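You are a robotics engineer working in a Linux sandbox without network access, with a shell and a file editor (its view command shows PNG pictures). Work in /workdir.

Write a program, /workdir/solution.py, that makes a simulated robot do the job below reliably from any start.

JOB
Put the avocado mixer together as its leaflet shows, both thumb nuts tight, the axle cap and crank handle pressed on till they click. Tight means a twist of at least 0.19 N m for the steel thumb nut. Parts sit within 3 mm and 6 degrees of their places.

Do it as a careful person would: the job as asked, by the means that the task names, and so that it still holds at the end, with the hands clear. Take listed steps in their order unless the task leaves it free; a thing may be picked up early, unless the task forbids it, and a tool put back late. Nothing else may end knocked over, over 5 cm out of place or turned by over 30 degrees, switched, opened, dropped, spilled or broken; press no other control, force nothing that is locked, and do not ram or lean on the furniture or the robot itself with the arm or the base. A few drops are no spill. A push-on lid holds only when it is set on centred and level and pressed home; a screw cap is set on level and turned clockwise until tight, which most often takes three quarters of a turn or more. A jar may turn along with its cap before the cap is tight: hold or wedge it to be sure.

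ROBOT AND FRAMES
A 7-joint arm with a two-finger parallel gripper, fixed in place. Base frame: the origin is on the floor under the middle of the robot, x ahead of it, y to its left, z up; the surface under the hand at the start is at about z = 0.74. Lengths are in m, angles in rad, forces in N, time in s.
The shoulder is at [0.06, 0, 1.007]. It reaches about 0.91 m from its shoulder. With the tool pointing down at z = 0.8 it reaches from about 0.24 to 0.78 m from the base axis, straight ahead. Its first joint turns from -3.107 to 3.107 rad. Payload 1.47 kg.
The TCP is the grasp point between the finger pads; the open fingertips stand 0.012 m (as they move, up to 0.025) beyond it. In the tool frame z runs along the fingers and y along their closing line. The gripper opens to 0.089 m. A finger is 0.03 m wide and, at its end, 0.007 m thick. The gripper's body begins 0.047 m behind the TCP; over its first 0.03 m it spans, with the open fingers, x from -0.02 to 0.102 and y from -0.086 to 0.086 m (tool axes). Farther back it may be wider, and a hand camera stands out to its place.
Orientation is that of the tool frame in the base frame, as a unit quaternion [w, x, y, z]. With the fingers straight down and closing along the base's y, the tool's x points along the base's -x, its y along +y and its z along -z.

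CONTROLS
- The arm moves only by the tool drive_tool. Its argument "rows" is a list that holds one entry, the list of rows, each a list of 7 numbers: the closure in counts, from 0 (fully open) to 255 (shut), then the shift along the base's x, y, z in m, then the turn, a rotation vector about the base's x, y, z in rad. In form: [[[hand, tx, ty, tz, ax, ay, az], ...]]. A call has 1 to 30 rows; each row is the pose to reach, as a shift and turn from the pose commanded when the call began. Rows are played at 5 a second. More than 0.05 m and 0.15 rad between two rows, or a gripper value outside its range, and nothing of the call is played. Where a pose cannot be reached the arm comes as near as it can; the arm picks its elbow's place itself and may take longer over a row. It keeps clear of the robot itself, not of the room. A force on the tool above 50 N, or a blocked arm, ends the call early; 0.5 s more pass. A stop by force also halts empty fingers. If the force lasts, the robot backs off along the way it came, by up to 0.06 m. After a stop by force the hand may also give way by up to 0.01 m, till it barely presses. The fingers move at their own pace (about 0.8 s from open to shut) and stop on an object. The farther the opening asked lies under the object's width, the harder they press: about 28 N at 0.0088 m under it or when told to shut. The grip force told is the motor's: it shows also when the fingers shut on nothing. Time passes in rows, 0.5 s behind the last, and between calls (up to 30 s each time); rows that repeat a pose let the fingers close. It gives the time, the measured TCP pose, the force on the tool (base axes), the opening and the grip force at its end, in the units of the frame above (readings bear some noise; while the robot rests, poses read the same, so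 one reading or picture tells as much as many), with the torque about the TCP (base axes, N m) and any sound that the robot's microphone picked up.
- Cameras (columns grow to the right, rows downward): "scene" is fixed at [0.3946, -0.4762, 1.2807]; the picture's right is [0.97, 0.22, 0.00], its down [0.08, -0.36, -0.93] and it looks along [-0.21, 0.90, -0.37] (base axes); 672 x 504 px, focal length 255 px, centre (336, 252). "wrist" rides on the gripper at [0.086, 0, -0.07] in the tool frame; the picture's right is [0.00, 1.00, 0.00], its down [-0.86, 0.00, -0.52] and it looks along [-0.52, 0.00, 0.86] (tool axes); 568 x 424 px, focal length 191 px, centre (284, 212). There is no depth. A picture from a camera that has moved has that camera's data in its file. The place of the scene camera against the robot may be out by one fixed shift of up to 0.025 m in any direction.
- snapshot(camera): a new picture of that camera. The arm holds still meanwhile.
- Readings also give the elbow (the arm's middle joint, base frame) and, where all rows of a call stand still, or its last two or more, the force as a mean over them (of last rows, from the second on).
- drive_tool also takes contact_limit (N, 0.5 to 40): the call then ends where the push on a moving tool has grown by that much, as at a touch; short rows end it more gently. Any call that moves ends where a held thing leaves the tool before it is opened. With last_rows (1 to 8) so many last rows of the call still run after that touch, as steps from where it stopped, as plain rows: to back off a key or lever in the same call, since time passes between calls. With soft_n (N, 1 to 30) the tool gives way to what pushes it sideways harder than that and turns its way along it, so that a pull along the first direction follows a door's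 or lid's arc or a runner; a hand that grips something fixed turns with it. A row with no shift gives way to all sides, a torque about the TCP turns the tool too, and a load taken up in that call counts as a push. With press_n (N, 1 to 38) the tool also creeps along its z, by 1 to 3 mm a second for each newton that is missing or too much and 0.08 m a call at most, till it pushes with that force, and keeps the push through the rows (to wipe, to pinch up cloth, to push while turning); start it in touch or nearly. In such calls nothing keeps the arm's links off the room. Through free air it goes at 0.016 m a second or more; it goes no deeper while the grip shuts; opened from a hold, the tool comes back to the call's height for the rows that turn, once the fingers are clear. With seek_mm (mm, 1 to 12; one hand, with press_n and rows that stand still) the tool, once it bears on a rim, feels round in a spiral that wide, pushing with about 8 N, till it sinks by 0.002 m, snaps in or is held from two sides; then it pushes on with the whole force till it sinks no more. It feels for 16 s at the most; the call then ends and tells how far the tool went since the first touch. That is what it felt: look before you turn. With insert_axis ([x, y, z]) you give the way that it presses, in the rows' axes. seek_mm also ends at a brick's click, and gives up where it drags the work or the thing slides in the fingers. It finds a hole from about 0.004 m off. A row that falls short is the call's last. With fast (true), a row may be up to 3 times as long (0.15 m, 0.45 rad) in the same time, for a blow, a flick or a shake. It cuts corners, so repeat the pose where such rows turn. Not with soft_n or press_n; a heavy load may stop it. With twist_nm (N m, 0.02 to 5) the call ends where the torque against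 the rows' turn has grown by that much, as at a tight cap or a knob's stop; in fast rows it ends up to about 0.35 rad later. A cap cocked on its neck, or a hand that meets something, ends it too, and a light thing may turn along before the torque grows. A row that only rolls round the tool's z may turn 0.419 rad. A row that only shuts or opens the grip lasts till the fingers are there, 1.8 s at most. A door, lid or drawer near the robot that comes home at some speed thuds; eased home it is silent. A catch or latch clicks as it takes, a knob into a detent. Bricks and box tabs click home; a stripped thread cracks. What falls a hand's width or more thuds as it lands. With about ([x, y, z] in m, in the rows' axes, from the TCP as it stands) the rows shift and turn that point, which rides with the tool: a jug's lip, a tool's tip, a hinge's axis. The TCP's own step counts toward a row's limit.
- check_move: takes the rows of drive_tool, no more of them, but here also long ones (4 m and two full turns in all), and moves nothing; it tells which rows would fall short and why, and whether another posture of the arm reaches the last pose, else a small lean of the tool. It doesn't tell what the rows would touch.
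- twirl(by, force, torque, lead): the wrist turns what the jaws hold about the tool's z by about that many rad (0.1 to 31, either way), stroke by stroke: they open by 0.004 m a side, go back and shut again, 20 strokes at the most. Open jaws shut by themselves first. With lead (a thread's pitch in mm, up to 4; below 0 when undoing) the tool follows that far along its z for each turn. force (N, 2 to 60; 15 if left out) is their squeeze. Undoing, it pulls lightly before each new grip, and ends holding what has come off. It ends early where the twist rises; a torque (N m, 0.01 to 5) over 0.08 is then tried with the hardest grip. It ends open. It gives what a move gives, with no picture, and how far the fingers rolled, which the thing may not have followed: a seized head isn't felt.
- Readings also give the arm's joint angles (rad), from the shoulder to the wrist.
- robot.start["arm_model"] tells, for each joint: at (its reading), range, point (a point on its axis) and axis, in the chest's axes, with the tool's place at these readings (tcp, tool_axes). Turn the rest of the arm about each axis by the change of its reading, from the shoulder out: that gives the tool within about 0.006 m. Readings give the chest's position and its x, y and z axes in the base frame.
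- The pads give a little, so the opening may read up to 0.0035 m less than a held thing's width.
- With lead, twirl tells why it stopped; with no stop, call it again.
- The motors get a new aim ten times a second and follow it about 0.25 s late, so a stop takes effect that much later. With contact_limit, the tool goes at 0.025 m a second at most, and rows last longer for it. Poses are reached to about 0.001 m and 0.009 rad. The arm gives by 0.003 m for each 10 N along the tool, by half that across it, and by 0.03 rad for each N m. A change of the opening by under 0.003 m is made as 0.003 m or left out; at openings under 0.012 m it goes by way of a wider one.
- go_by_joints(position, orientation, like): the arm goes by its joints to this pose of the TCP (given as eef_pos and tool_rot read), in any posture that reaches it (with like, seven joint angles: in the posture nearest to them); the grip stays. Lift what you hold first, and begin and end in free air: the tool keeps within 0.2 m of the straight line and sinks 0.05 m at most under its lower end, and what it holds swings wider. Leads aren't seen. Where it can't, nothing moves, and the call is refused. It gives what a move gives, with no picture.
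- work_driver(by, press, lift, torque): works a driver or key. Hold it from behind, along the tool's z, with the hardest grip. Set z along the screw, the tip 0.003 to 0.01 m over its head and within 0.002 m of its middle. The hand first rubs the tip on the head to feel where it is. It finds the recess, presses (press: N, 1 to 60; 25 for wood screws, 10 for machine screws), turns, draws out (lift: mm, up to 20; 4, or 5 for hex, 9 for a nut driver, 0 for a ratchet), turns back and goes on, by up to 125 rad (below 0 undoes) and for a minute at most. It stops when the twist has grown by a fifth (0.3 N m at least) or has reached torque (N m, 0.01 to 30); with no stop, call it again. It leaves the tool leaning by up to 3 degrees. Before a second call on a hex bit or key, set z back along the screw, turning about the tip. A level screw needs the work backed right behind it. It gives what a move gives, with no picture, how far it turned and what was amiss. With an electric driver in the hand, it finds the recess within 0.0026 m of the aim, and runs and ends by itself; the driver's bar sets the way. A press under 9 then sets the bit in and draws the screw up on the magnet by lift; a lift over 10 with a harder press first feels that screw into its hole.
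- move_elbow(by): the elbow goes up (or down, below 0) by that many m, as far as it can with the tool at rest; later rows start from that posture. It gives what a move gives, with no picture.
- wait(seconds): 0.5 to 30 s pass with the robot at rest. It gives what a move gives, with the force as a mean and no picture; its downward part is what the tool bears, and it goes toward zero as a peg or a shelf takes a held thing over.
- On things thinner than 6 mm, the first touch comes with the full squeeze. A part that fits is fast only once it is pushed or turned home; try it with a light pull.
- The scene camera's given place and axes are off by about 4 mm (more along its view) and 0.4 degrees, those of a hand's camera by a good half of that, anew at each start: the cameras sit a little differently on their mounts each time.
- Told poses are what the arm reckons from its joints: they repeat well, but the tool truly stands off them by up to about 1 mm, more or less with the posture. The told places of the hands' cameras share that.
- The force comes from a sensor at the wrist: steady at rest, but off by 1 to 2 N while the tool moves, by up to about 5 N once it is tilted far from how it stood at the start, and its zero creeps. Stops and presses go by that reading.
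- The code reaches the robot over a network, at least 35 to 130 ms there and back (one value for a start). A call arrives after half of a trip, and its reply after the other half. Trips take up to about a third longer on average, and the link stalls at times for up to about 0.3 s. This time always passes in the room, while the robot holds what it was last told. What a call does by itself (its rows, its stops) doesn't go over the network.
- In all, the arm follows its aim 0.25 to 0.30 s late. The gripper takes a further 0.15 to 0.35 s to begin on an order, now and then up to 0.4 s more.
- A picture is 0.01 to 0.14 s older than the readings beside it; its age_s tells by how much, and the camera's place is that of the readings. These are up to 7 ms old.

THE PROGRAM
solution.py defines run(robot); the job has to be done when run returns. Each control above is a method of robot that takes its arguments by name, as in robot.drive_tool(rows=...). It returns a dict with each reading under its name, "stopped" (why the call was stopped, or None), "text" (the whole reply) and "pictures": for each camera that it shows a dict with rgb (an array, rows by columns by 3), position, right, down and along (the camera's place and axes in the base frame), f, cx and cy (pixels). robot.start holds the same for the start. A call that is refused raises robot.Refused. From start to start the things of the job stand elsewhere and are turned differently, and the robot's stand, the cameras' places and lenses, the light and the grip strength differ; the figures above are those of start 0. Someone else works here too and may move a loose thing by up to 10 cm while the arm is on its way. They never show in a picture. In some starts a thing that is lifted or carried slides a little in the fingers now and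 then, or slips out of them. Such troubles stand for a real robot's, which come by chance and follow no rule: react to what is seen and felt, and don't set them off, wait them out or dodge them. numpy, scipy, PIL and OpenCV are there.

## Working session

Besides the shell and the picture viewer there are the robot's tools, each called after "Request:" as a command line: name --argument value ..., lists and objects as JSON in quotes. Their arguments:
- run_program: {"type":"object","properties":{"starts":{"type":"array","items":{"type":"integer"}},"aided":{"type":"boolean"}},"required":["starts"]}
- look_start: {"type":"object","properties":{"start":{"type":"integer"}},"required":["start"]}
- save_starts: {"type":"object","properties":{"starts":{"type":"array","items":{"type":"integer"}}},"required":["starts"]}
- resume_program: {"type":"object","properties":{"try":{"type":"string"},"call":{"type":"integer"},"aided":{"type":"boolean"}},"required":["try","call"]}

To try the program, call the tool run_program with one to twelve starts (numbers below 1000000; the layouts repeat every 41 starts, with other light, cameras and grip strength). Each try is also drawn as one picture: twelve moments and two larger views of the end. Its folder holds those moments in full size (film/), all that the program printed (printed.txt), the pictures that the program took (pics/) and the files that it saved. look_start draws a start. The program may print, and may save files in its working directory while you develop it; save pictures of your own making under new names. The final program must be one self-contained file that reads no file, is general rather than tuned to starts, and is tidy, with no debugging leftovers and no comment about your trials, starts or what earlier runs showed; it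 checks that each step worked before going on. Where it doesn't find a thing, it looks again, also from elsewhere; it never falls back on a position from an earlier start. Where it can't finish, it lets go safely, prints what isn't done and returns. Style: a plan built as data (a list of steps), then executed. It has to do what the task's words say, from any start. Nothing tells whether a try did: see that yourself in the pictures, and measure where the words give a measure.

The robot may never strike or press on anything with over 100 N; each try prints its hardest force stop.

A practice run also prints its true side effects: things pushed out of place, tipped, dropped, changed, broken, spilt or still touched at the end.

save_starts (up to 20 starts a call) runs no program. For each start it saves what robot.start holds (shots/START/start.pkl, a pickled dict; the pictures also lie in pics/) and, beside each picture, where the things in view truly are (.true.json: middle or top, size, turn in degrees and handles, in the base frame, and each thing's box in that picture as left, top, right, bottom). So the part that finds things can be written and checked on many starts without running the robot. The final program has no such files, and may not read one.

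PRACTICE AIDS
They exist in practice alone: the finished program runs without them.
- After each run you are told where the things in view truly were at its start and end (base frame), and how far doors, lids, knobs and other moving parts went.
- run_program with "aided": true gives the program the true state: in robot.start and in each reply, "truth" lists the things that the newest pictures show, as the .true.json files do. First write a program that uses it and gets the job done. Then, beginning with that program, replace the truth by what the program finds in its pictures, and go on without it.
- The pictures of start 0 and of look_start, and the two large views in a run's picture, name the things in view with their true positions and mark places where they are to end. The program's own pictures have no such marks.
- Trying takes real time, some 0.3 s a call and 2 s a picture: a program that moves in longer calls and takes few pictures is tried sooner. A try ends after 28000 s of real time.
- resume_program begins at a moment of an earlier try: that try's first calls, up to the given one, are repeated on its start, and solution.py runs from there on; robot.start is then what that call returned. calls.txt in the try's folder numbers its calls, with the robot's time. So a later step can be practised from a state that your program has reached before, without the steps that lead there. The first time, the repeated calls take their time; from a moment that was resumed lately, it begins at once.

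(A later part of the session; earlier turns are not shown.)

```bash
cd /workdir/dev; cat src/10_base.py src/20_shapes.py src/25_parts.py
```

```text
"""Assembles the avocado mixer as its leaflet shows, guided by the hand camera and the wrist's force sensor."""
import functools
import itertools
from dataclasses import dataclass, field

import cv2
import numpy as np
from scipy.spatial.transform import Rotation

MM = 0.001
DEG = np.pi / 180
TABLE = 0.74
SHOULDER = np.array([0.06, 0.0, 1.007])
EX, EY, UP = np.eye(3)


# ---------------------------------------------------------------- geometry

def turn(vector):
    return cv2.Rodrigues(np.asarray(vector, float))[0]


def turn_vector(matrix):
    return Rotation.from_matrix(matrix).as_rotvec()


def unit(vector):
    return vector / max(np.linalg.norm(vector), 1e-12)


def wrap(angle, period=2 * np.pi):
    return (angle + period / 2) % period - period / 2


def heading(angle):
    return np.array([np.cos(angle), np.sin(angle), 0.0])


def bearing(vector):
    return float(np.arctan2(vector[1], vector[0]))


def azimuth(point):
    return bearing(point - SHOULDER)


def radius(point):
    return float(np.hypot(*(point - SHOULDER)[:2]))


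def flat(vector):
    return np.array([vector[0], vector[1], 0.0])


def at_height(point, z):
    return np.array([point[0], point[1], z])


def turn_between(a, b):
    """The smallest rotation that takes direction a to direction b."""
    axis = np.cross(a, b)
    if np.linalg.norm(axis) < 1e-9:
        axis = np.cross(a, EX if abs(a[0]) < 0.9 else EY) * 1e-9
    return turn(unit(axis) * np.arctan2(np.linalg.norm(axis), a @ b))


class Pose:
    """A place p and an orientation R."""

    def __init__(self, p=(0, 0, 0), R=None):
        self.p = np.array(p, float)
        self.R = np.eye(3) if R is None else np.array(R, float)

    def __matmul__(self, other):
        return Pose(self.p + self.R @ other.p, self.R @ other.R)

    def __call__(self, points):
        return np.asarray(points, float) @ self.R.T + self.p

    def inverse(self):
        return Pose(-self.p @ self.R, self.R.T)

    def shifted(self, shift):
        return Pose(self.p + shift, self.R)

    def turned(self, vector, pivot=None):
        rotation = turn(vector)
        pivot = self.p if pivot is None else pivot
        return Pose(pivot + rotation @ (self.p - pivot), rotation @ self.R)

    def towards(self, other, share):
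        return Pose(self.p + share * (other.p - self.p), turn(share * turn_vector(other.R @ self.R.T)) @ self.R)

    def angle_to(self, other):
        return float(np.linalg.norm(turn_vector(other.R @ self.R.T)))

    @property
    def axis(self):
        return self.R[:, 2]

    @property
    def yaw(self):
        return bearing(self.R[:, 0])

    @property
    def tilt(self):
        return float(np.arccos(np.clip(self.R[2, 2], -1, 1)))


def upright(point, yaw=0.0):
    return Pose(point, turn(UP * yaw))


def pointing_down(point, yaw, pitch=0.0):
    """A tool pose with the camera's side towards yaw; a positive pitch raises the camera."""
    side = heading(yaw)
    return Pose(point, np.array([side, np.cross(-UP, side), -UP]).T @ turn(EY * pitch))


# ---------------------------------------------------------------- shapes (sizes in mm)

def circle(r, z, x=0.0, count=24):
    angles = np.arange(count) * 2 * np.pi / count
    return np.stack([x + r * np.cos(angles), r * np.sin(angles), np.full(count, z)], 1) * MM


def hexagon(across_flats, z, phase=0.0):
    return circle(across_flats / np.sqrt(3), z, count=6) @ turn(UP * phase).T


def rectangle(x0, x1, y0, y1, z):
    return np.array([[x0, y0, z], [x1, y0, z], [x1, y1, z], [x0, y1, z]]) * MM


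@dataclass
class Block:
    """A convex solid between two rings of corners. Edges count with their weight in a fit."""
    low: np.ndarray
    high: np.ndarray
    weight: float = 1.0

    def __post_init__(self):
        self.round = len(self.low) > 8
        normals = np.cross(np.roll(self.low, -1, 0) - self.low, self.high - self.low)
        normals /= np.linalg.norm(normals, axis=1, keepdims=True)
        self.normals = np.vstack([normals, -UP, UP])
        self.offsets = np.r_[(normals * self.low).sum(1), -self.low[0, 2], self.high[0, 2]]

    def hides(self, points, eye, margin):
        """Whether the block, grown by margin, lies between each point and the eye."""
        depth = self.offsets + margin - points @ self.normals.T
        rate = (eye - points) @ self.normals.T
        with np.errstate(divide="ignore", invalid="ignore"):
            crossing = depth / rate
        enter = np.where(rate < 0, crossing, 0.0).max(1).clip(0)
        leave = np.where(rate > 0, crossing, 1.0).min(1).clip(None, 1)
        return enter < leave

    def distance(self, points):
        """About how far each point lies outside the block."""
        return (points @ self.normals.T - self.offsets).max(1)

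    def contour(self, eye):
        """The lines where a round block's wall turns away from the eye."""
        (a, ra), (b, rb) = [(ring.mean(0), np.linalg.norm(ring[0] - ring.mean(0))) for ring in (self.low, self.high)]
        ratio = (ra + (rb - ra) * (eye[2] - a[2]) / (b[2] - a[2])) / max(np.hypot(*(eye - a)[:2]), 1e-6)
        if abs(ratio) >= 1:
            return []
        sides = [heading(bearing(eye - a) + sign * np.arccos(ratio)) for sign in (1, -1)]
        return [(a + ra * side, b + rb * side) for side in sides]


def lathe(*profile, x=0.0, weight=1.0):
    """Round blocks along a profile of (radius, height) points."""
    return [Block(circle(*a, x), circle(*b, x), weight) for a, b in zip(profile, profile[1:]) if b[1] > a[1]]


def box(x0, x1, y0, y1, z0, z1, weight=1.0):
    return [Block(rectangle(x0, x1, y0, y1, z0), rectangle(x0, x1, y0, y1, z1), weight)]


def hex_bar(across_flats, z0, z1, top=None, phase=0.0):
    return [Block(hexagon(across_flats, z0, phase), hexagon(top or across_flats, z1, phase))]


def along_line(a, b, spacing):
    count = max(2, round(np.linalg.norm(b - a) / spacing))
    shares = (np.arange(count)[:, None] + 0.5) / count
    return a + shares * (b - a), np.tile(unit(b - a), (count, 1))


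def along_ring(ring, spacing):
    if len(ring) <= 8:
        sides = [along_line(a, b, spacing) for a, b in zip(ring, np.roll(ring, -1, 0))]
        return tuple(np.vstack(column) for column in zip(*sides))
    centre = ring.mean(0)
    r = np.linalg.norm(ring[0] - centre)
    spokes = circle(1000, 0, count=max(16, round(2 * np.pi * r / spacing)))
    return centre + r * spokes, np.cross(UP, spokes)


class Shape:
    """A part as convex blocks, and the rims of its holes."""

    def __init__(self, blocks, rims=(), spacing=1.5):
        self.blocks, self.rims, self.spacing = blocks, list(rims), spacing * MM
        rings = [(rim, 1.5) for rim in rims]
        for block in blocks:
            for ring in (block.low, block.high):
                if not any(ring.shape == known.shape and np.allclose(ring, known) for known, _ in rings):
                    rings.append((ring, block.weight))
        self.lines = [(*along_ring(ring, self.spacing), weight) for ring, weight in rings]
        self.lines += [(*along_line(a, b, self.spacing), block.weight)
                       for block in blocks if not block.round for a, b in zip(block.low, block.high)]
        self.corners = np.vstack([ring for block in blocks for ring in (block.low, block.high)])
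        self.skin = np.vstack([self.corners] + [points[::3] for points, _, _ in self.lines])
        self.height = self.corners[:, 2].max()
        self.peak = self.corners[self.corners[:, 2] == self.height].mean(0)
        self.middle = (self.corners.min(0) + self.corners.max(0)) / 2
        self.size = np.linalg.norm(self.corners - self.middle, axis=1).max()

    def hides(self, points, eye, margin):
        return np.any([block.hides(points, eye, margin) for block in self.blocks], 0)

    def distance(self, points):
        return np.min([block.distance(points) for block in self.blocks], 0)

    def edges(self, eye):
        """Points, tangents and weights of the edges that the eye sees, all in the part's frame."""
        lines = self.lines + [(*along_line(a, b, self.spacing), block.weight)
                              for block in self.blocks if block.round for a, b in block.contour(eye)]
        points, tangents = (np.vstack([line[i] for line in lines]) for i in (0, 1))
        weights = np.concatenate([np.full(len(line[0]), line[2]) for line in lines])
        seen = (weights > 0) & ~self.hides(points, eye, -0.15 * MM)
        return points[seen], tangents[seen], weights[seen]


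# ---------------------------------------------------------------- the parts (sizes in mm, origin under the middle)

POST = 100
RACK = 15
ALL_ROUND, FLATS = tuple(range(0, 360, 15)), tuple(range(0, 360, 60))
GUIDES = ("paddle", "gear deck", "short axle", "crank axle", "crank arm")
ON_TABLE = (3, 3, 0.001, 0.001, 0.001, 1.5)
ROUND, HEX, HALF, FULL = 0.0, 60 * DEG, 180 * DEG, 360 * DEG


@dataclass
class Grip:
    """Where the pads meet a part: along a line through the point at, from one z to another, and so far apart.
    closings lists the directions (deg) in which they may close. wall is the slope (deg) of a thin wall that they pinch.
    All this holds in the part's axes, rolled about x by roll (deg)."""
    span: tuple
    width: float
    closings: tuple = ALL_ROUND
    at: tuple = (0, 0)
    wall: float = 0
    roll: float = 0


@dataclass(eq=False)
class Part:
    """A thing on the table.

    period: the turn after which it looks the same.
    grips: how it is held for fitting; spare: other grips, to set it upright.
    rests: the (roll, pitch) in deg at which it can lie; unless it comes in a holder, it is picked up from the first.
    levels: the heights besides the table's at which it can lie.
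    bulk: the room that it takes, where that is more than its shape shows.
    home: the holder in which it comes, and its place there.
    seat: its place on the stand, once it is there.
    fit: how well its edges agreed with the pictures when it was last measured.
    absent: spots where it was looked for in vain; failed: tool poses in which it was grasped in vain."""
    name: str
    colour: str
    shape: Shape
    period: float
    grips: tuple = ()
    rests: tuple = ((0, 0),)
    spare: tuple = ()
    levels: tuple = (10,)
    bulk: Shape = None
    home: tuple = None
    pose: Pose = None
    seat: Pose = None
    handled: bool = False
    fit: float = 0.0
    last_seen: np.ndarray = None
    absent: list = field(default_factory=list)
    failed: list = field(default_factory=list)

    def __post_init__(self):
        self.bulk = self.bulk or self.shape

    @property
    def middle(self):
        return self.pose(self.shape.middle)

    @property
    def top(self):
        return self.pose(self.shape.peak)


def stand_shape():
    posts = [lathe((7, 14.4), (7, 112), (4, 112), (4, 180), (2.8, 182), x=x, weight=0.5) for x in (-POST, POST)]
    return Shape(box(-115.3, 115.3, -59.5, 59.5, 0, 14.4) + posts[0] + posts[1], [circle(39.3, 14.4)], 3)


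def bar_shape(half_width, height, holes):
    return Shape(box(-114, 114, -half_width, half_width, 0, height), [circle(r, height, x) for x, r in holes], 2)


def bored(blocks, outline, size):
    """A shape with a hole through it along z."""
    return Shape(blocks, [outline(size, 0), outline(size, blocks[-1].high[0, 2] / MM)], 1)


def wheel(r, z0, z1):
    return lathe((r, z0), (r, z1), weight=0.3)


def leaning(*pitches):
    return tuple((0, pitch) for pitch in pitches)


def make_parts():
    sides, ends = (90, 270), (0, 180)
    board = Shape(box(-100, 100, -62, 62, 0, 10), spacing=3)
    pins = [box(x - r, x + r, y - r, y + r, 10, 28)[0]
            for x, y, r in ((58, 33, 3), (-80, -31, 3), (14, -29, 3), (72, -29, 3), (-36, -34, 8), (-32, 27, 3))]
    bowl = Shape(lathe((39, 0), (56, 38), (58, 76)), [circle(55.1, 76)], 3)
    rim = [Grip((53, 76), 4.5, (angle, angle + 180), 54.3 * heading(angle * DEG)[:2], 3) for angle in ALL_ROUND]
    paddle = Shape(lathe((8.2, 0), (8.2, 58), (4.8, 58), (4.8, 118)) + box(-46, 46, -2.6, 2.6, 46, 50.5)
                   + box(-32, 32, -2.6, 2.6, 1, 5, weight=0.5)
                   + hex_bar(8.66, 118, 137, phase=30 * DEG) + hex_bar(8.66, 137, 140, 5.5, 30 * DEG))
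    guard = Shape(lathe((13, 0), (13, 23)), [circle(6.1, 23), circle(6.1, 0), circle(60, 8)])
    deck = bar_shape(22, 12, [(-POST, 4.4), (0, 8.3), (32, 4.2), (64, 4.2), (POST, 4.4)])
    plate = bar_shape(17, 6, [(-POST, 4.4), (32, 4.6), (64, 5.5), (POST, 4.4)])
    bushing = bored(lathe((8, 0), (8, 10), (11, 10), (11, 18)), circle, 5.1)
    short_axle = Shape(lathe((3, 0), (4, 1), (4, 52), (3, 53)), [], 1)
    crank_axle = Shape(lathe((4, 0), (4, 10)) + hex_bar(8.66, 10, 80, phase=30 * DEG) + lathe((3, 80), (3, 90), (2.2, 91)), [], 1)
    small = bored(wheel(10.3, 0, 8) + lathe((8, 8), (8, 21)), hexagon, 9.1)
    double = bored(lathe((8, 0), (8, 8)) + wheel(22.3, 8, 16) + wheel(10.3, 16, 26) + lathe((8, 26), (8, 36.5)), circle, 4.1)
    drive = bored(lathe((8, 0), (8, 18)) + wheel(22.3, 18, 26) + lathe((8, 26), (8, 36.5)), hexagon, 9.1)
    sleeve = bored(lathe((8.5, 0), (8.5, 38)), circle, 5.06)
    nut = bored(lathe((8.9, 0), (8.9, 4.5), (13, 4.5), (13, 13.3)), circle, 4.1)
    crank = Shape(lathe((10, 0), (10, 26)) + box(5, 61.4, -7.4, 7.4, 18.5, 25.3)
                  + lathe((3.9, 25.3), (3.9, 40.5), (2.9, 42), x=52, weight=0.5), [hexagon(9, 26), hexagon(9, 0)], 1)
    handle = Shape(lathe((9.9, 0), (12.8, 34), (8.7, 40)), [circle(4.1, 0)], 1)
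    cap = Shape(lathe((9, 0), (9, 12.7), (7.15, 15.4)), [circle(3.1, 0)], 1)
    parts = [
        Part("stand", "green", stand_shape(), HALF, levels=()),
        Part("peg board", "wood", board, HALF, levels=(), bulk=Shape(board.blocks + pins)),
        Part("gear deck", "green", deck, FULL, [Grip((2, 12), 44, sides, (x, 0)) for x in (0, -35, 35)], levels=(RACK,)),
        Part("top plate", "steel", plate, FULL, [Grip((-2, 6), 34, sides, (x, 0)) for x in (0, -35)], levels=(RACK,)),
        Part("bowl", "cream", bowl, ROUND, rim, levels=()),
        Part("splash guard", "green", guard, ROUND, [Grip((10.5, 23), 26)],
             bulk=Shape(guard.blocks + lathe((60, 0), (60, 9)))),
        Part("axle block", "wood", Shape(box(-42, 42, -18, 18, 0, 15), spacing=2), HALF, levels=()),
        Part("paddle", "steel", paddle, HALF, [Grip((120, 137), 8.66, FLATS)], ((92, 0),),
             home=("peg board", (-32, 27, 10))),
        Part("crank axle", "steel", crank_axle, HEX, [Grip((60, 80), 8.66, FLATS)], leaning(90),
             home=("axle block", (24, 0, 6))),
        Part("short axle", "steel", short_axle, ROUND, [Grip((33, 52), 8)], leaning(90),
             home=("axle block", (-24, 0, 6))),
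        Part("double gear", "yellow", double, ROUND, [Grip((27.5, 36.5), 16)], leaning(0, 31, 50, 123, 180),
             [Grip((8, 16), 44.6)]),
        Part("drive gear", "blue", drive, HEX, [Grip((27.5, 36.5), 16)], leaning(0, 30, 53, 143, 180),
             [Grip((18, 26), 44.6)]),
        Part("crank arm", "black", crank, FULL, [Grip((8, 26), 20, sides)],
             ((0, 19), (0, 0), (90, 0), (-90, 0), (180, -17)),
             [Grip((16, 26), 71.4, ends, (25.7, 0)), Grip((-6, 6), 6.8, sides, (28, -21.9), roll=-90)]),
        Part("handle", "brown", handle, ROUND, [Grip((25, 37), 25.6)], leaning(0, 85, 180)),
        Part("cap", "red", cap, ROUND, [Grip((2.5, 12.7), 18)], leaning(0, 90, 180)),
        Part("small gear", "red", small, HEX, [Grip((10, 21), 16)], leaning(0, 95, 180), [Grip((0, 8), 20.6)]),
        Part("bushing", "yellow", bushing, ROUND, [Grip((11.5, 18), 22)], leaning(0, 85, 180), [Grip((10, 18), 22)]),
        Part("first sleeve", "black", sleeve, ROUND, [Grip((22, 38), 17)], leaning(0, 90)),
        Part("second sleeve", "black", sleeve, ROUND, [Grip((22, 38), 17)], leaning(0, 90)),
        Part("first nut", "steel", nut, ROUND, [Grip((3.5, 13.3), 26)], leaning(0, 90, 180)),
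        Part("second nut", "steel", nut, ROUND, [Grip((3.5, 13.3), 26)], leaning(0, 90, 180)),
    ]
    return {part.name: part for part in parts}
```

```bash
cd /workdir/dev; cat src/30_vision.py src/35_finder.py
```

```text
# ---------------------------------------------------------------- pictures and fitting

def ramp(values, none, full):
    return np.clip((values - none) / (full - none), 0, 1)


def colour_maps(rgb):
    """How much each pixel looks like each of the colours that matter, with the blue table as the standard."""
    r, g, b = np.log(rgb + 6).transpose(2, 0, 1)
    x, y, light = r - g, b - g, np.maximum(np.maximum(r, g), b)
    bluish = (x - y < -0.28) & (x - y > -0.7) & (y > 0.1) & (b > np.log(80))
    if bluish.mean() > 0.02:
        x, y = x - np.median(x[bluish]) - 0.2, y - np.median(y[bluish]) + 0.27
    light = light - (np.median(light[bluish]) if bluish.mean() > 0.02 else np.log(160))
    warm = x - y
    green = ramp(x, -0.08, -0.18) * ramp(y, 0.12, 0.03)
    plain = ramp(warm, -0.34, -0.22) * (1 - green)
    maps = {
        "table": ramp(warm, -0.22, -0.32) * ramp(warm, -0.78, -0.66) * ramp(light, -0.85, -0.6) * ramp(y, 0.06, 0.14),
        "green": green,
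        "blue": ramp(warm, -0.62, -0.8),
        "yellow": ramp(y, -0.2, -0.4) * ramp(x, -0.15, -0.05) * ramp(x, 0.5, 0.35),
        "red": ramp(x, 0.2, 0.45) * ramp(y, -0.3, -0.1),
        "brown": ramp(x, 0.03, 0.15) * ramp(x, 0.9, 0.6) * ramp(y, -0.45, -0.3) * ramp(light, 0.05, -0.15),
        "black": ramp(light - 1.2 * warm, 0.05, -0.2) * ramp(light, -0.1, -0.25) * ramp(np.abs(warm + 0.27), 0.38, 0.25),
        "steel": plain * ramp(warm, 0.15, 0.06) * ramp(light, -0.7, -0.45),
        "cream": plain * ramp(warm, 0.45, 0.3) * ramp(light, -0.5, -0.25),
        "wood": ramp(warm, -0.02, 0.1) * ramp(warm, 0.75, 0.55) * ramp(light, -0.6, -0.35) * (1 - green),
    }
    return {name: (255 * share).astype(np.uint8) for name, share in maps.items()}


class View:
    """A picture with its camera's pose (x right, y down, z ahead) and the things that may hide others in it."""

    def __init__(self, picture, correction=Pose(), screens=()):
        self.told = Pose(picture["position"], np.array([picture[key] for key in ("right", "down", "along")]).T)
        self.told.R = Rotation.from_matrix(self.told.R).as_matrix()
        self.pose = self.told @ correction
        self.f = picture["f"]
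        self.centre = np.array([picture["cx"], picture["cy"]]) - 0.5
        self.smooth = cv2.GaussianBlur(np.asarray(picture["rgb"])[..., :3].astype(np.float32), (0, 0), 0.6)
        self.colours = colour_maps(self.smooth)
        self.clear = 1 - self.outline(screens)
        self.clear[[0, -1]] = self.clear[:, [0, -1]] = 0

    def pixels(self, points):
        local = (points - self.pose.p) @ self.pose.R
        return self.centre + self.f * local[..., :2] / np.maximum(local[..., 2:], 1e-3)

    def outline(self, things):
        """The pixels that these shapes cover in their poses."""
        mask = np.zeros(self.smooth.shape[:2], np.uint8)
        for shape, pose in things:
            for block in shape.blocks:
                corners = self.pixels(pose(np.vstack([block.low, block.high]))).clip(-2000, 2000)
                cv2.fillConvexPoly(mask, cv2.convexHull(np.round(16 * corners).astype(np.int32)), 1, shift=4)
        return mask

    def sample(self, pixels, image=None):
        image = self.smooth if image is None else image
        rows = np.asarray(pixels, np.float32).reshape(len(pixels), -1, 2)
        values = cv2.remap(image, rows, None, cv2.INTER_LINEAR, borderMode=cv2.BORDER_REPLICATE)
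        return values.reshape(pixels.shape[:-1] + image.shape[2:])

    def open_to(self, points, others=()):
        """Whether each point lies in the picture with nothing known in front of it."""
        seen = self.sample(self.pixels(points), self.clear) > 0
        for shape, pose in others:
            back = pose.inverse()
            seen &= ~shape.hides(back(points), back(self.pose.p), 0.3 * MM)
        return seen

    def edges(self, shape, pose, others=()):
        """A shape's visible edge points (its own frame), their normals in the picture and their weights."""
        points, tangents, weights = shape.edges(pose.inverse()(self.pose.p))
        if not len(points):
            return points, points[:, :2], weights
        world = pose(points)
        steps = self.pixels(world + 0.1 * MM * tangents @ pose.R.T) - self.pixels(world)
        lengths = np.linalg.norm(steps, axis=1)
        weights = weights * np.minimum(1, lengths * shape.spacing / (0.1 * MM) / 1.5)
        seen = self.open_to(world, others) & (lengths > 1e-3)
        return points[seen], (steps[seen] / lengths[seen, None])[:, ::-1] * (1, -1), weights[seen]

    def contrast(self, pixels, normals):
        """How clearly an edge with these normals passes through these pixels, from 0 to 1."""
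        along = normals[..., ::-1] * (1, -1)
        across, lengthwise = (np.linalg.norm(self.sample(pixels + step) - self.sample(pixels - step), axis=-1)
                              for step in (0.8 * normals, 0.8 * along))
        strength = np.maximum(across - lengthwise, 0)
        return strength / (strength + 18)

    def nearest_edges(self, pixels, normals, reach):
        """The distance along each normal to the likeliest edge, and how much it can be trusted."""
        offsets = np.arange(-reach - 1, reach + 1.01, 0.5)
        line = pixels[:, None] + offsets[:, None] * normals[:, None]
        along = 0.8 * (normals[:, ::-1] * (1, -1))[:, None]
        profile = (self.sample(line) + self.sample(line + along) + self.sample(line - along)) / 3
        slope = np.linalg.norm(profile[:, 2:] - profile[:, :-2], axis=-1)
        before, middle, after = slope[:, :-2], slope[:, 1:-1], slope[:, 2:]
        worth = np.sqrt(middle) * np.exp(-0.5 * (offsets[2:-2] / (0.7 * reach)) ** 2)
        best = np.argmax(np.where((middle >= before) & (middle > after), worth, 0), 1)
        before, middle, after = (row[np.arange(len(best)), best] for row in (before, middle, after))
        peak = (middle >= before) & (middle > after)
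        fine = 0.25 * (before - after) / np.minimum(before - 2 * middle + after, -1e-6)
        return offsets[2:-2][best] + fine.clip(-0.25, 0.25), peak * middle ** 2 / (middle ** 2 + 12 ** 2)


def agreement(shape, pose, views, others=(), shifts=None):
    """How well a shape's edges lie on those of the pictures, for the pose or for each shift of it."""
    moves = np.zeros((1, 3)) if shifts is None else shifts
    total, count = np.zeros(len(moves)), 1e-9
    for view in views:
        points, normals, weights = view.edges(shape, pose, others)
        if len(points):
            total += view.contrast(view.pixels(pose(points) + moves[:, None]), normals) @ weights
            count += weights.sum()
    return total[0] / count if shifts is None else total / count


def pulls(view, shape, pose, others, reach):
    """For each visible edge point: its place, the pixels it gains per metre, the pixels it lacks, and its weight."""
    points, normals, weights = view.edges(shape, pose, others)
    world = pose(points)
    if not len(points):
        return world, world, weights, weights
    pixels = view.pixels(world)
    gaps, trust = view.nearest_edges(pixels, normals, reach)
    rates = np.stack([((view.pixels(world + 1e-5 * e) - pixels) * normals).sum(1) / 1e-5 for e in np.eye(3)], 1)
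    return world, rates, gaps, trust * weights


def robust_step(equations, gone, reach):
    """The step that closes the gaps, held back towards the first guess and heedless of strays."""
    rows, gaps, trust = (np.concatenate(column) for column in zip(*equations))
    step = np.zeros(len(gone))
    for _ in range(4):
        weights = trust / (1 + ((gaps - rows @ step) / (0.35 * reach)) ** 2)
        step = np.linalg.solve(rows.T * weights @ rows + np.eye(len(gone)), rows.T @ (weights * gaps) - gone)
    return step


def refine(shape, pose, views, spread, others=(), pivot=None, axes=np.eye(3), reaches=(4, 3, 2, 1.5, 1.5)):
    """Pulls a pose onto the pictures' edges. spread: how far it may shift along (mm) and turn about (deg) the axes."""
    pivot = shape.middle if pivot is None else pivot
    basis = np.kron(np.eye(2), axes) * spread * np.repeat([MM, DEG], 3)
    gone = np.zeros(6)
    for reach in reaches:
        centre = pose(pivot)
        equations = []
        for view in views:
            world, rates, gaps, trust = pulls(view, shape, pose, others, reach)
            equations.append((np.hstack([rates, np.cross(world - centre, rates)]) @ basis, gaps, trust))
        step = robust_step(equations, gone, reach)
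        gone += step
        move = basis @ step
        pose = pose.turned(move[3:], centre).shifted(move[:3])
    return pose


def calibrate(things, views):
    """The camera's offset from its told place, by things whose poses are known roughly.
    things lists (shape, pose, spread), with the spread as in refine."""
    spreads = np.concatenate([np.repeat([2.5 * MM, 0.004], 3)] + [spread * np.repeat([MM, DEG], 3) for *_, spread in things])
    poses, gone = [pose for _, pose, _ in things], np.zeros(len(spreads))
    for reach in (6, 5, 4, 3, 2, 2, 1.5, 1.5):
        equations = []
        for view, (k, (shape, *_)) in itertools.product(views, enumerate(things)):
            world, rates, gaps, trust = pulls(view, shape, poses[k], (), reach)
            rows = np.zeros((len(world), len(spreads)))
            rows[:, :6] = np.hstack([-rates @ view.pose.R, -np.cross(world - view.pose.p, rates) @ view.pose.R])
            rows[:, 6 * k + 6:6 * k + 12] = np.hstack([rates, np.cross(world - poses[k].p, rates)])
            equations.append((rows * spreads, gaps, trust))
        step = robust_step(equations, gone, reach)
        gone += step
        poses = [pose.turned(move[3:]).shifted(move[:3]) for pose, move in zip(poses, (step * spreads).reshape(-1, 6)[1:])]
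        correction = Pose((gone * spreads)[:3], turn((gone * spreads)[3:6]))
        for view in views:
            view.pose = view.told @ correction
    return correction


def grid(reach, step, first=EX, second=EY):
    """Shifts on a square grid within a circle."""
    ticks = np.arange(-int(reach / step), int(reach / step) + 1) * step
    a, b = (part.ravel() for part in np.meshgrid(ticks, ticks))
    inside = np.hypot(a, b) <= reach + 1e-9
    return a[inside, None] * first + b[inside, None] * second


def slide(shape, poses, views, shifts, others=()):
    """The best of these poses under all these shifts."""
    scores = np.array([agreement(shape, pose, views, others, shifts) for pose in poses])
    i, j = np.unravel_index(np.argmax(scores), scores.shape)
    return poses[i].shifted(shifts[j])


# ---------------------------------------------------------------- finding parts

class Chart:
    """A square grid of cells over the table; the first index runs along x."""

    def __init__(self, centre, reach, step):
        self.step, self.side = step, 2 * int(reach / step) + 1
        self.corner = flat(centre) - step * (self.side // 2) * (EX + EY)

    def cells(self, points):
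        return np.round((points[..., :2] - self.corner[:2]) / self.step).clip(0, self.side - 1).astype(np.int32)

    def places(self):
        ticks = np.arange(self.side, dtype=np.float32) * self.step
        return self.corner.astype(np.float32) + np.stack(np.meshgrid(ticks, ticks, 0, indexing="ij"), -1)[:, :, 0]

    def around(self, centre, reach):
        mask = np.zeros((self.side, self.side), np.uint8)
        return cv2.circle(mask, self.cells(centre)[::-1].tolist(), round(reach / self.step), 1, -1) > 0

    def read(self, layer, points):
        cells = self.cells(points)
        return layer[cells[..., 0], cells[..., 1]]

    def project(self, view, image, z):
        """An image of a view as it falls on the level z."""
        lens = np.array([[view.f, 0, view.centre[0]], [0, view.f, view.centre[1]], [0, 0, 1]])
        plane = np.array([EY * self.step, EX * self.step, at_height(self.corner, z) - view.pose.p]).T
        return cv2.warpPerspective(image, lens @ view.pose.R.T @ plane, (self.side, self.side),
                                   flags=cv2.INTER_LINEAR | cv2.WARP_INVERSE_MAP)

    def nearness(self, view):
        """A weight for each cell that grows with the size at which the view shows it."""
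        rays = self.places() + (UP * TABLE - view.pose.p).astype(np.float32)
        return (rays @ view.pose.axis.astype(np.float32) > 0) / np.square(rays).sum(-1)

    def shares(self, views, colour, levels):
        """For each level, how much the views that see a cell show that colour there."""
        sums = np.zeros((len(levels), self.side, self.side, 2), np.float32)
        for view in views:
            weight = self.nearness(view)[..., None]
            image = np.dstack([view.colours[colour] * view.clear, 255 * view.clear])
            for layer, z in zip(sums, levels):
                layer += weight * self.project(view, image, z)
        return sums[..., 0] / (sums[..., 1] + 1e-3)


WORLD = Chart(SHOULDER, 0.98, 2 * MM)


def probes(shape, rotation, step):
    """For a shape that lies so turned on the level zero: its pose, points inside it and points just beside it."""
    corners = shape.corners @ rotation.T
    low, high = corners.min(0), corners.max(0)
    ticks = [np.arange(low[i] - 3 * step, high[i] + 3 * step, step / 2) for i in (0, 1)]
    levels = low[2] + np.arange(1, np.clip(round((high[2] - low[2]) / step), 1, 14) + 1) * step - step / 2
    lattice = np.stack(np.meshgrid(*ticks, levels, indexing="ij"), -1)
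    distance = shape.distance(lattice.reshape(-1, 3) @ rotation).reshape(lattice.shape[:-1])
    beside = (distance > 0.8 * step) & (distance < 2.2 * step) & (distance.min(2, keepdims=True) > 0.8 * step)
    inside = lattice[distance < max(-0.3 * step, distance.min() / 2)]
    anchor = at_height(inside[np.argmin(np.linalg.norm(inside - np.median(inside, 0), axis=1))], low[2])
    chance = np.random.default_rng(0)
    return Pose(-anchor, rotation), *(chance.permutation(points)[:60] - anchor for points in (inside, lattice[beside]))


def guesses(part, views, centre, reach, levels):
    """Rough poses of a part within reach of a point, the likeliest first, by where the views show its colour.
    levels holds, for each height at which it may rest, the cells of the world where it may."""
    step = float(np.clip(part.shape.size / 14, 2 * MM if reach < 0.05 else 3 * MM, 6 * MM))
    layouts = [probes(part.shape, lying(*rest), step) for rest in part.rests]
    everything = np.vstack([points for _, *both in layouts for points in both])
    chart = Chart(centre, reach + np.hypot(*everything[:, :2].T).max() + 3 * step, step)
    depth = int((everything[:, 2].max() + max(levels) - min(levels)) / step) + 2
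    volume = chart.shares(views, part.colour, min(levels) + step * (np.arange(depth) + 0.5))
    places = chart.places()
    searched = {level: chart.around(centre, reach) & WORLD.read(cells, places) for level, cells in levels.items()}
    found = []
    for (rest, inside, beside), level in itertools.product(layouts, levels):
        lift = round((level - min(levels)) / step)
        axial = inside[np.argmin(np.hypot(*inside[:, :2].T))]
        cells = np.flatnonzero(searched[level] & (volume[lift + int(axial[2] / step)] > 0.25))
        spots = places.reshape(-1, 3)[cells]
        span = FULL if 0.1 < rest.tilt < 3 else part.period if part.period > HEX else 1e-3
        for yaw in np.arange(0, span if len(cells) else 0, min(20 * DEG, 2 * step / part.shape.size)):
            scores = 0
            for sign, points in ((1, inside), (-1, beside)):
                i, j, k = np.round(points @ turn(UP * yaw).T / step - (0, 0, 0.5)).astype(int).T
                scores += sign * volume.ravel()[cells[:, None] + ((k + lift) * chart.side + i) * chart.side + j].mean(1)
            for _ in range(5):
                best = np.argmax(scores)
                found.append((float(scores[best]), upright(at_height(spots[best], level), yaw) @ rest))
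                scores[np.linalg.norm(spots - spots[best], axis=1) < 0.02] = -1
    return sorted((entry for entry in found if entry[0] > 0.1), key=lambda entry: -entry[0])


def alike(part, a, b, distance, angle):
    """Whether two poses of a part are about the same, its symmetry aside."""
    between = a.inverse() @ b
    return (np.linalg.norm(a(part.shape.middle) - b(part.shape.middle)) < distance and between.tilt < angle
            and (part.period <= HEX or abs(wrap(between.yaw, part.period)) < angle))


def distinct(part, ranked, spots):
    """The best guesses at so many spots, with two at the most for each way of lying there."""
    groups = []
    for score, pose in ranked:
        group = next((group for group in groups if alike(part, pose, group[0], 0.9 * part.shape.size + 5 * MM, FULL)), None)
        if group is None and len(groups) < spots and score > 0.5 * ranked[0][0]:
            groups.append([pose])
        elif group and score > 0.3 * ranked[0][0]:
            kin = [other for other in group if np.allclose(other.R[2], pose.R[2])]
            if len(kin) < 2 and not any(alike(part, pose, other, 0.4 * part.shape.size, 50 * DEG) for other in kin):
                group.append(pose)
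    return [pose for group in groups for pose in group]


def best_views(views, point, count):
    seeing = [view for view in views if view.open_to(point[None])[0]]
    return sorted(seeing, key=lambda view: np.linalg.norm(view.pose.p - point))[:count]


def filling(part, pose, views):
    """How much more of the part's colour, and less of the table's, the views show within its outline than round it."""
    sums = np.full((2, 3), 1e-9)
    for view in views:
        inside = view.outline([(part.shape, pose)])
        width = max(2, round(5 * MM * view.f / np.linalg.norm(pose.p - view.pose.p)))
        for row, mask in zip(sums, (inside, cv2.dilate(inside, np.ones((2 * width + 1,) * 2, np.uint8)) - inside)):
            shown = (mask & view.clear) > 0
            row += view.colours[part.colour][shown].sum(), view.colours["table"][shown].sum(), 255 * shown.sum()
    own, table = sums[0, :2] / sums[0, 2] - sums[1, :2] / sums[1, 2]
    return float(np.sqrt(max(own, 0) * (0.35 + 0.65 * max(-table, 0))))


def likeness(part, pose, views, others):
    """How well a pose fits the views in edges and colour; parts are more often found the way they come."""
    usual = abs(pose.tilt - np.hypot(*part.rests[0]) * DEG) < 10 * DEG
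    return agreement(part.shape, pose, views, others) * filling(part, pose, views) * (1 if usual else 0.93)


def settle(part, pose, views, others):
    """Pulls a rough pose of a resting part onto the edges."""
    lean = 8 if 0.1 < pose.tilt < 3 else 2 if part.period == FULL else 0.01
    spin = 12 if part.period > HEX or lean == 8 else 0.01
    reach = min(0.4 * part.shape.size, 0.4 * part.shape.height + 3 * MM, 32 * MM)
    pose = slide(part.shape, [pose], views, grid(reach, min(reach / 4, 3 * MM)), others)
    return refine(part.shape, pose, views, (4, 4, min(lean, 1), lean, lean, spin), others, reaches=(4, 3, 2, 1.5))


def lying(roll, pitch):
    return turn(EY * pitch * DEG) @ turn(EX * roll * DEG)


def best_phase(part, pose, views, others):
    """A hexagonal part's pose, turned about its axis to where the corners show."""
    if part.period != HEX:
        return pose
    turns = [pose.turned(pose.axis * angle * DEG) for angle in range(-30, 30, 5)]
    return slide(part.shape, turns, views, grid(0.6 * MM, 0.3 * MM), others)


def measure(part, pose, views, others, levels):
    """The exact pose of a resting part; one that seems to stand flat is taken to do so."""
    shape, spin = part.shape, 5 if part.period else 0.01
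    pose = refine(shape, pose, views, (2, 2, 2, 5, 5, spin), others, axes=pose.R)
    pose = best_phase(part, pose, views, others)
    pose = refine(shape, pose, views, (1, 1, 1, 3, 3, spin), others, axes=pose.R, reaches=(2, 1.5, 1.5))
    if abs(pose.axis[2]) < np.cos(8 * DEG):
        return pose
    level = pose.turned(turn_vector(turn_between(pose.axis, UP * np.sign(pose.axis[2]))), pose(shape.middle))
    lowest = level(shape.corners)[:, 2].min()
    level = level.shifted(UP * (min(levels, key=lambda z: abs(z - lowest)) - lowest))
    level = refine(shape, level, views, (2, 2, 0.001, 0.001, 0.001, spin), others, reaches=(2, 1.5, 1.5))
    return level if agreement(shape, level, views, others) > 0.9 * agreement(shape, pose, views, others) else pose


def matches(part, views, centre, reach, levels, others, spots):
    """Poses of a part that fit the views, as (likeness, pose), the best first."""
    found = []
    for pose in distinct(part, guesses(part, views, centre, reach, levels), spots):
        chosen = best_views(views, pose(part.shape.middle), 3)
        if chosen:
            pose = settle(part, pose, chosen, nearby(others, pose.p))
            found.append((likeness(part, pose, chosen, nearby(others, pose.p)), pose))
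    return sorted(found, key=lambda entry: -entry[0])


def nearby(things, point):
    return [(shape, pose) for shape, pose in things if np.linalg.norm(pose(shape.middle) - point) < shape.size + 0.06]
```

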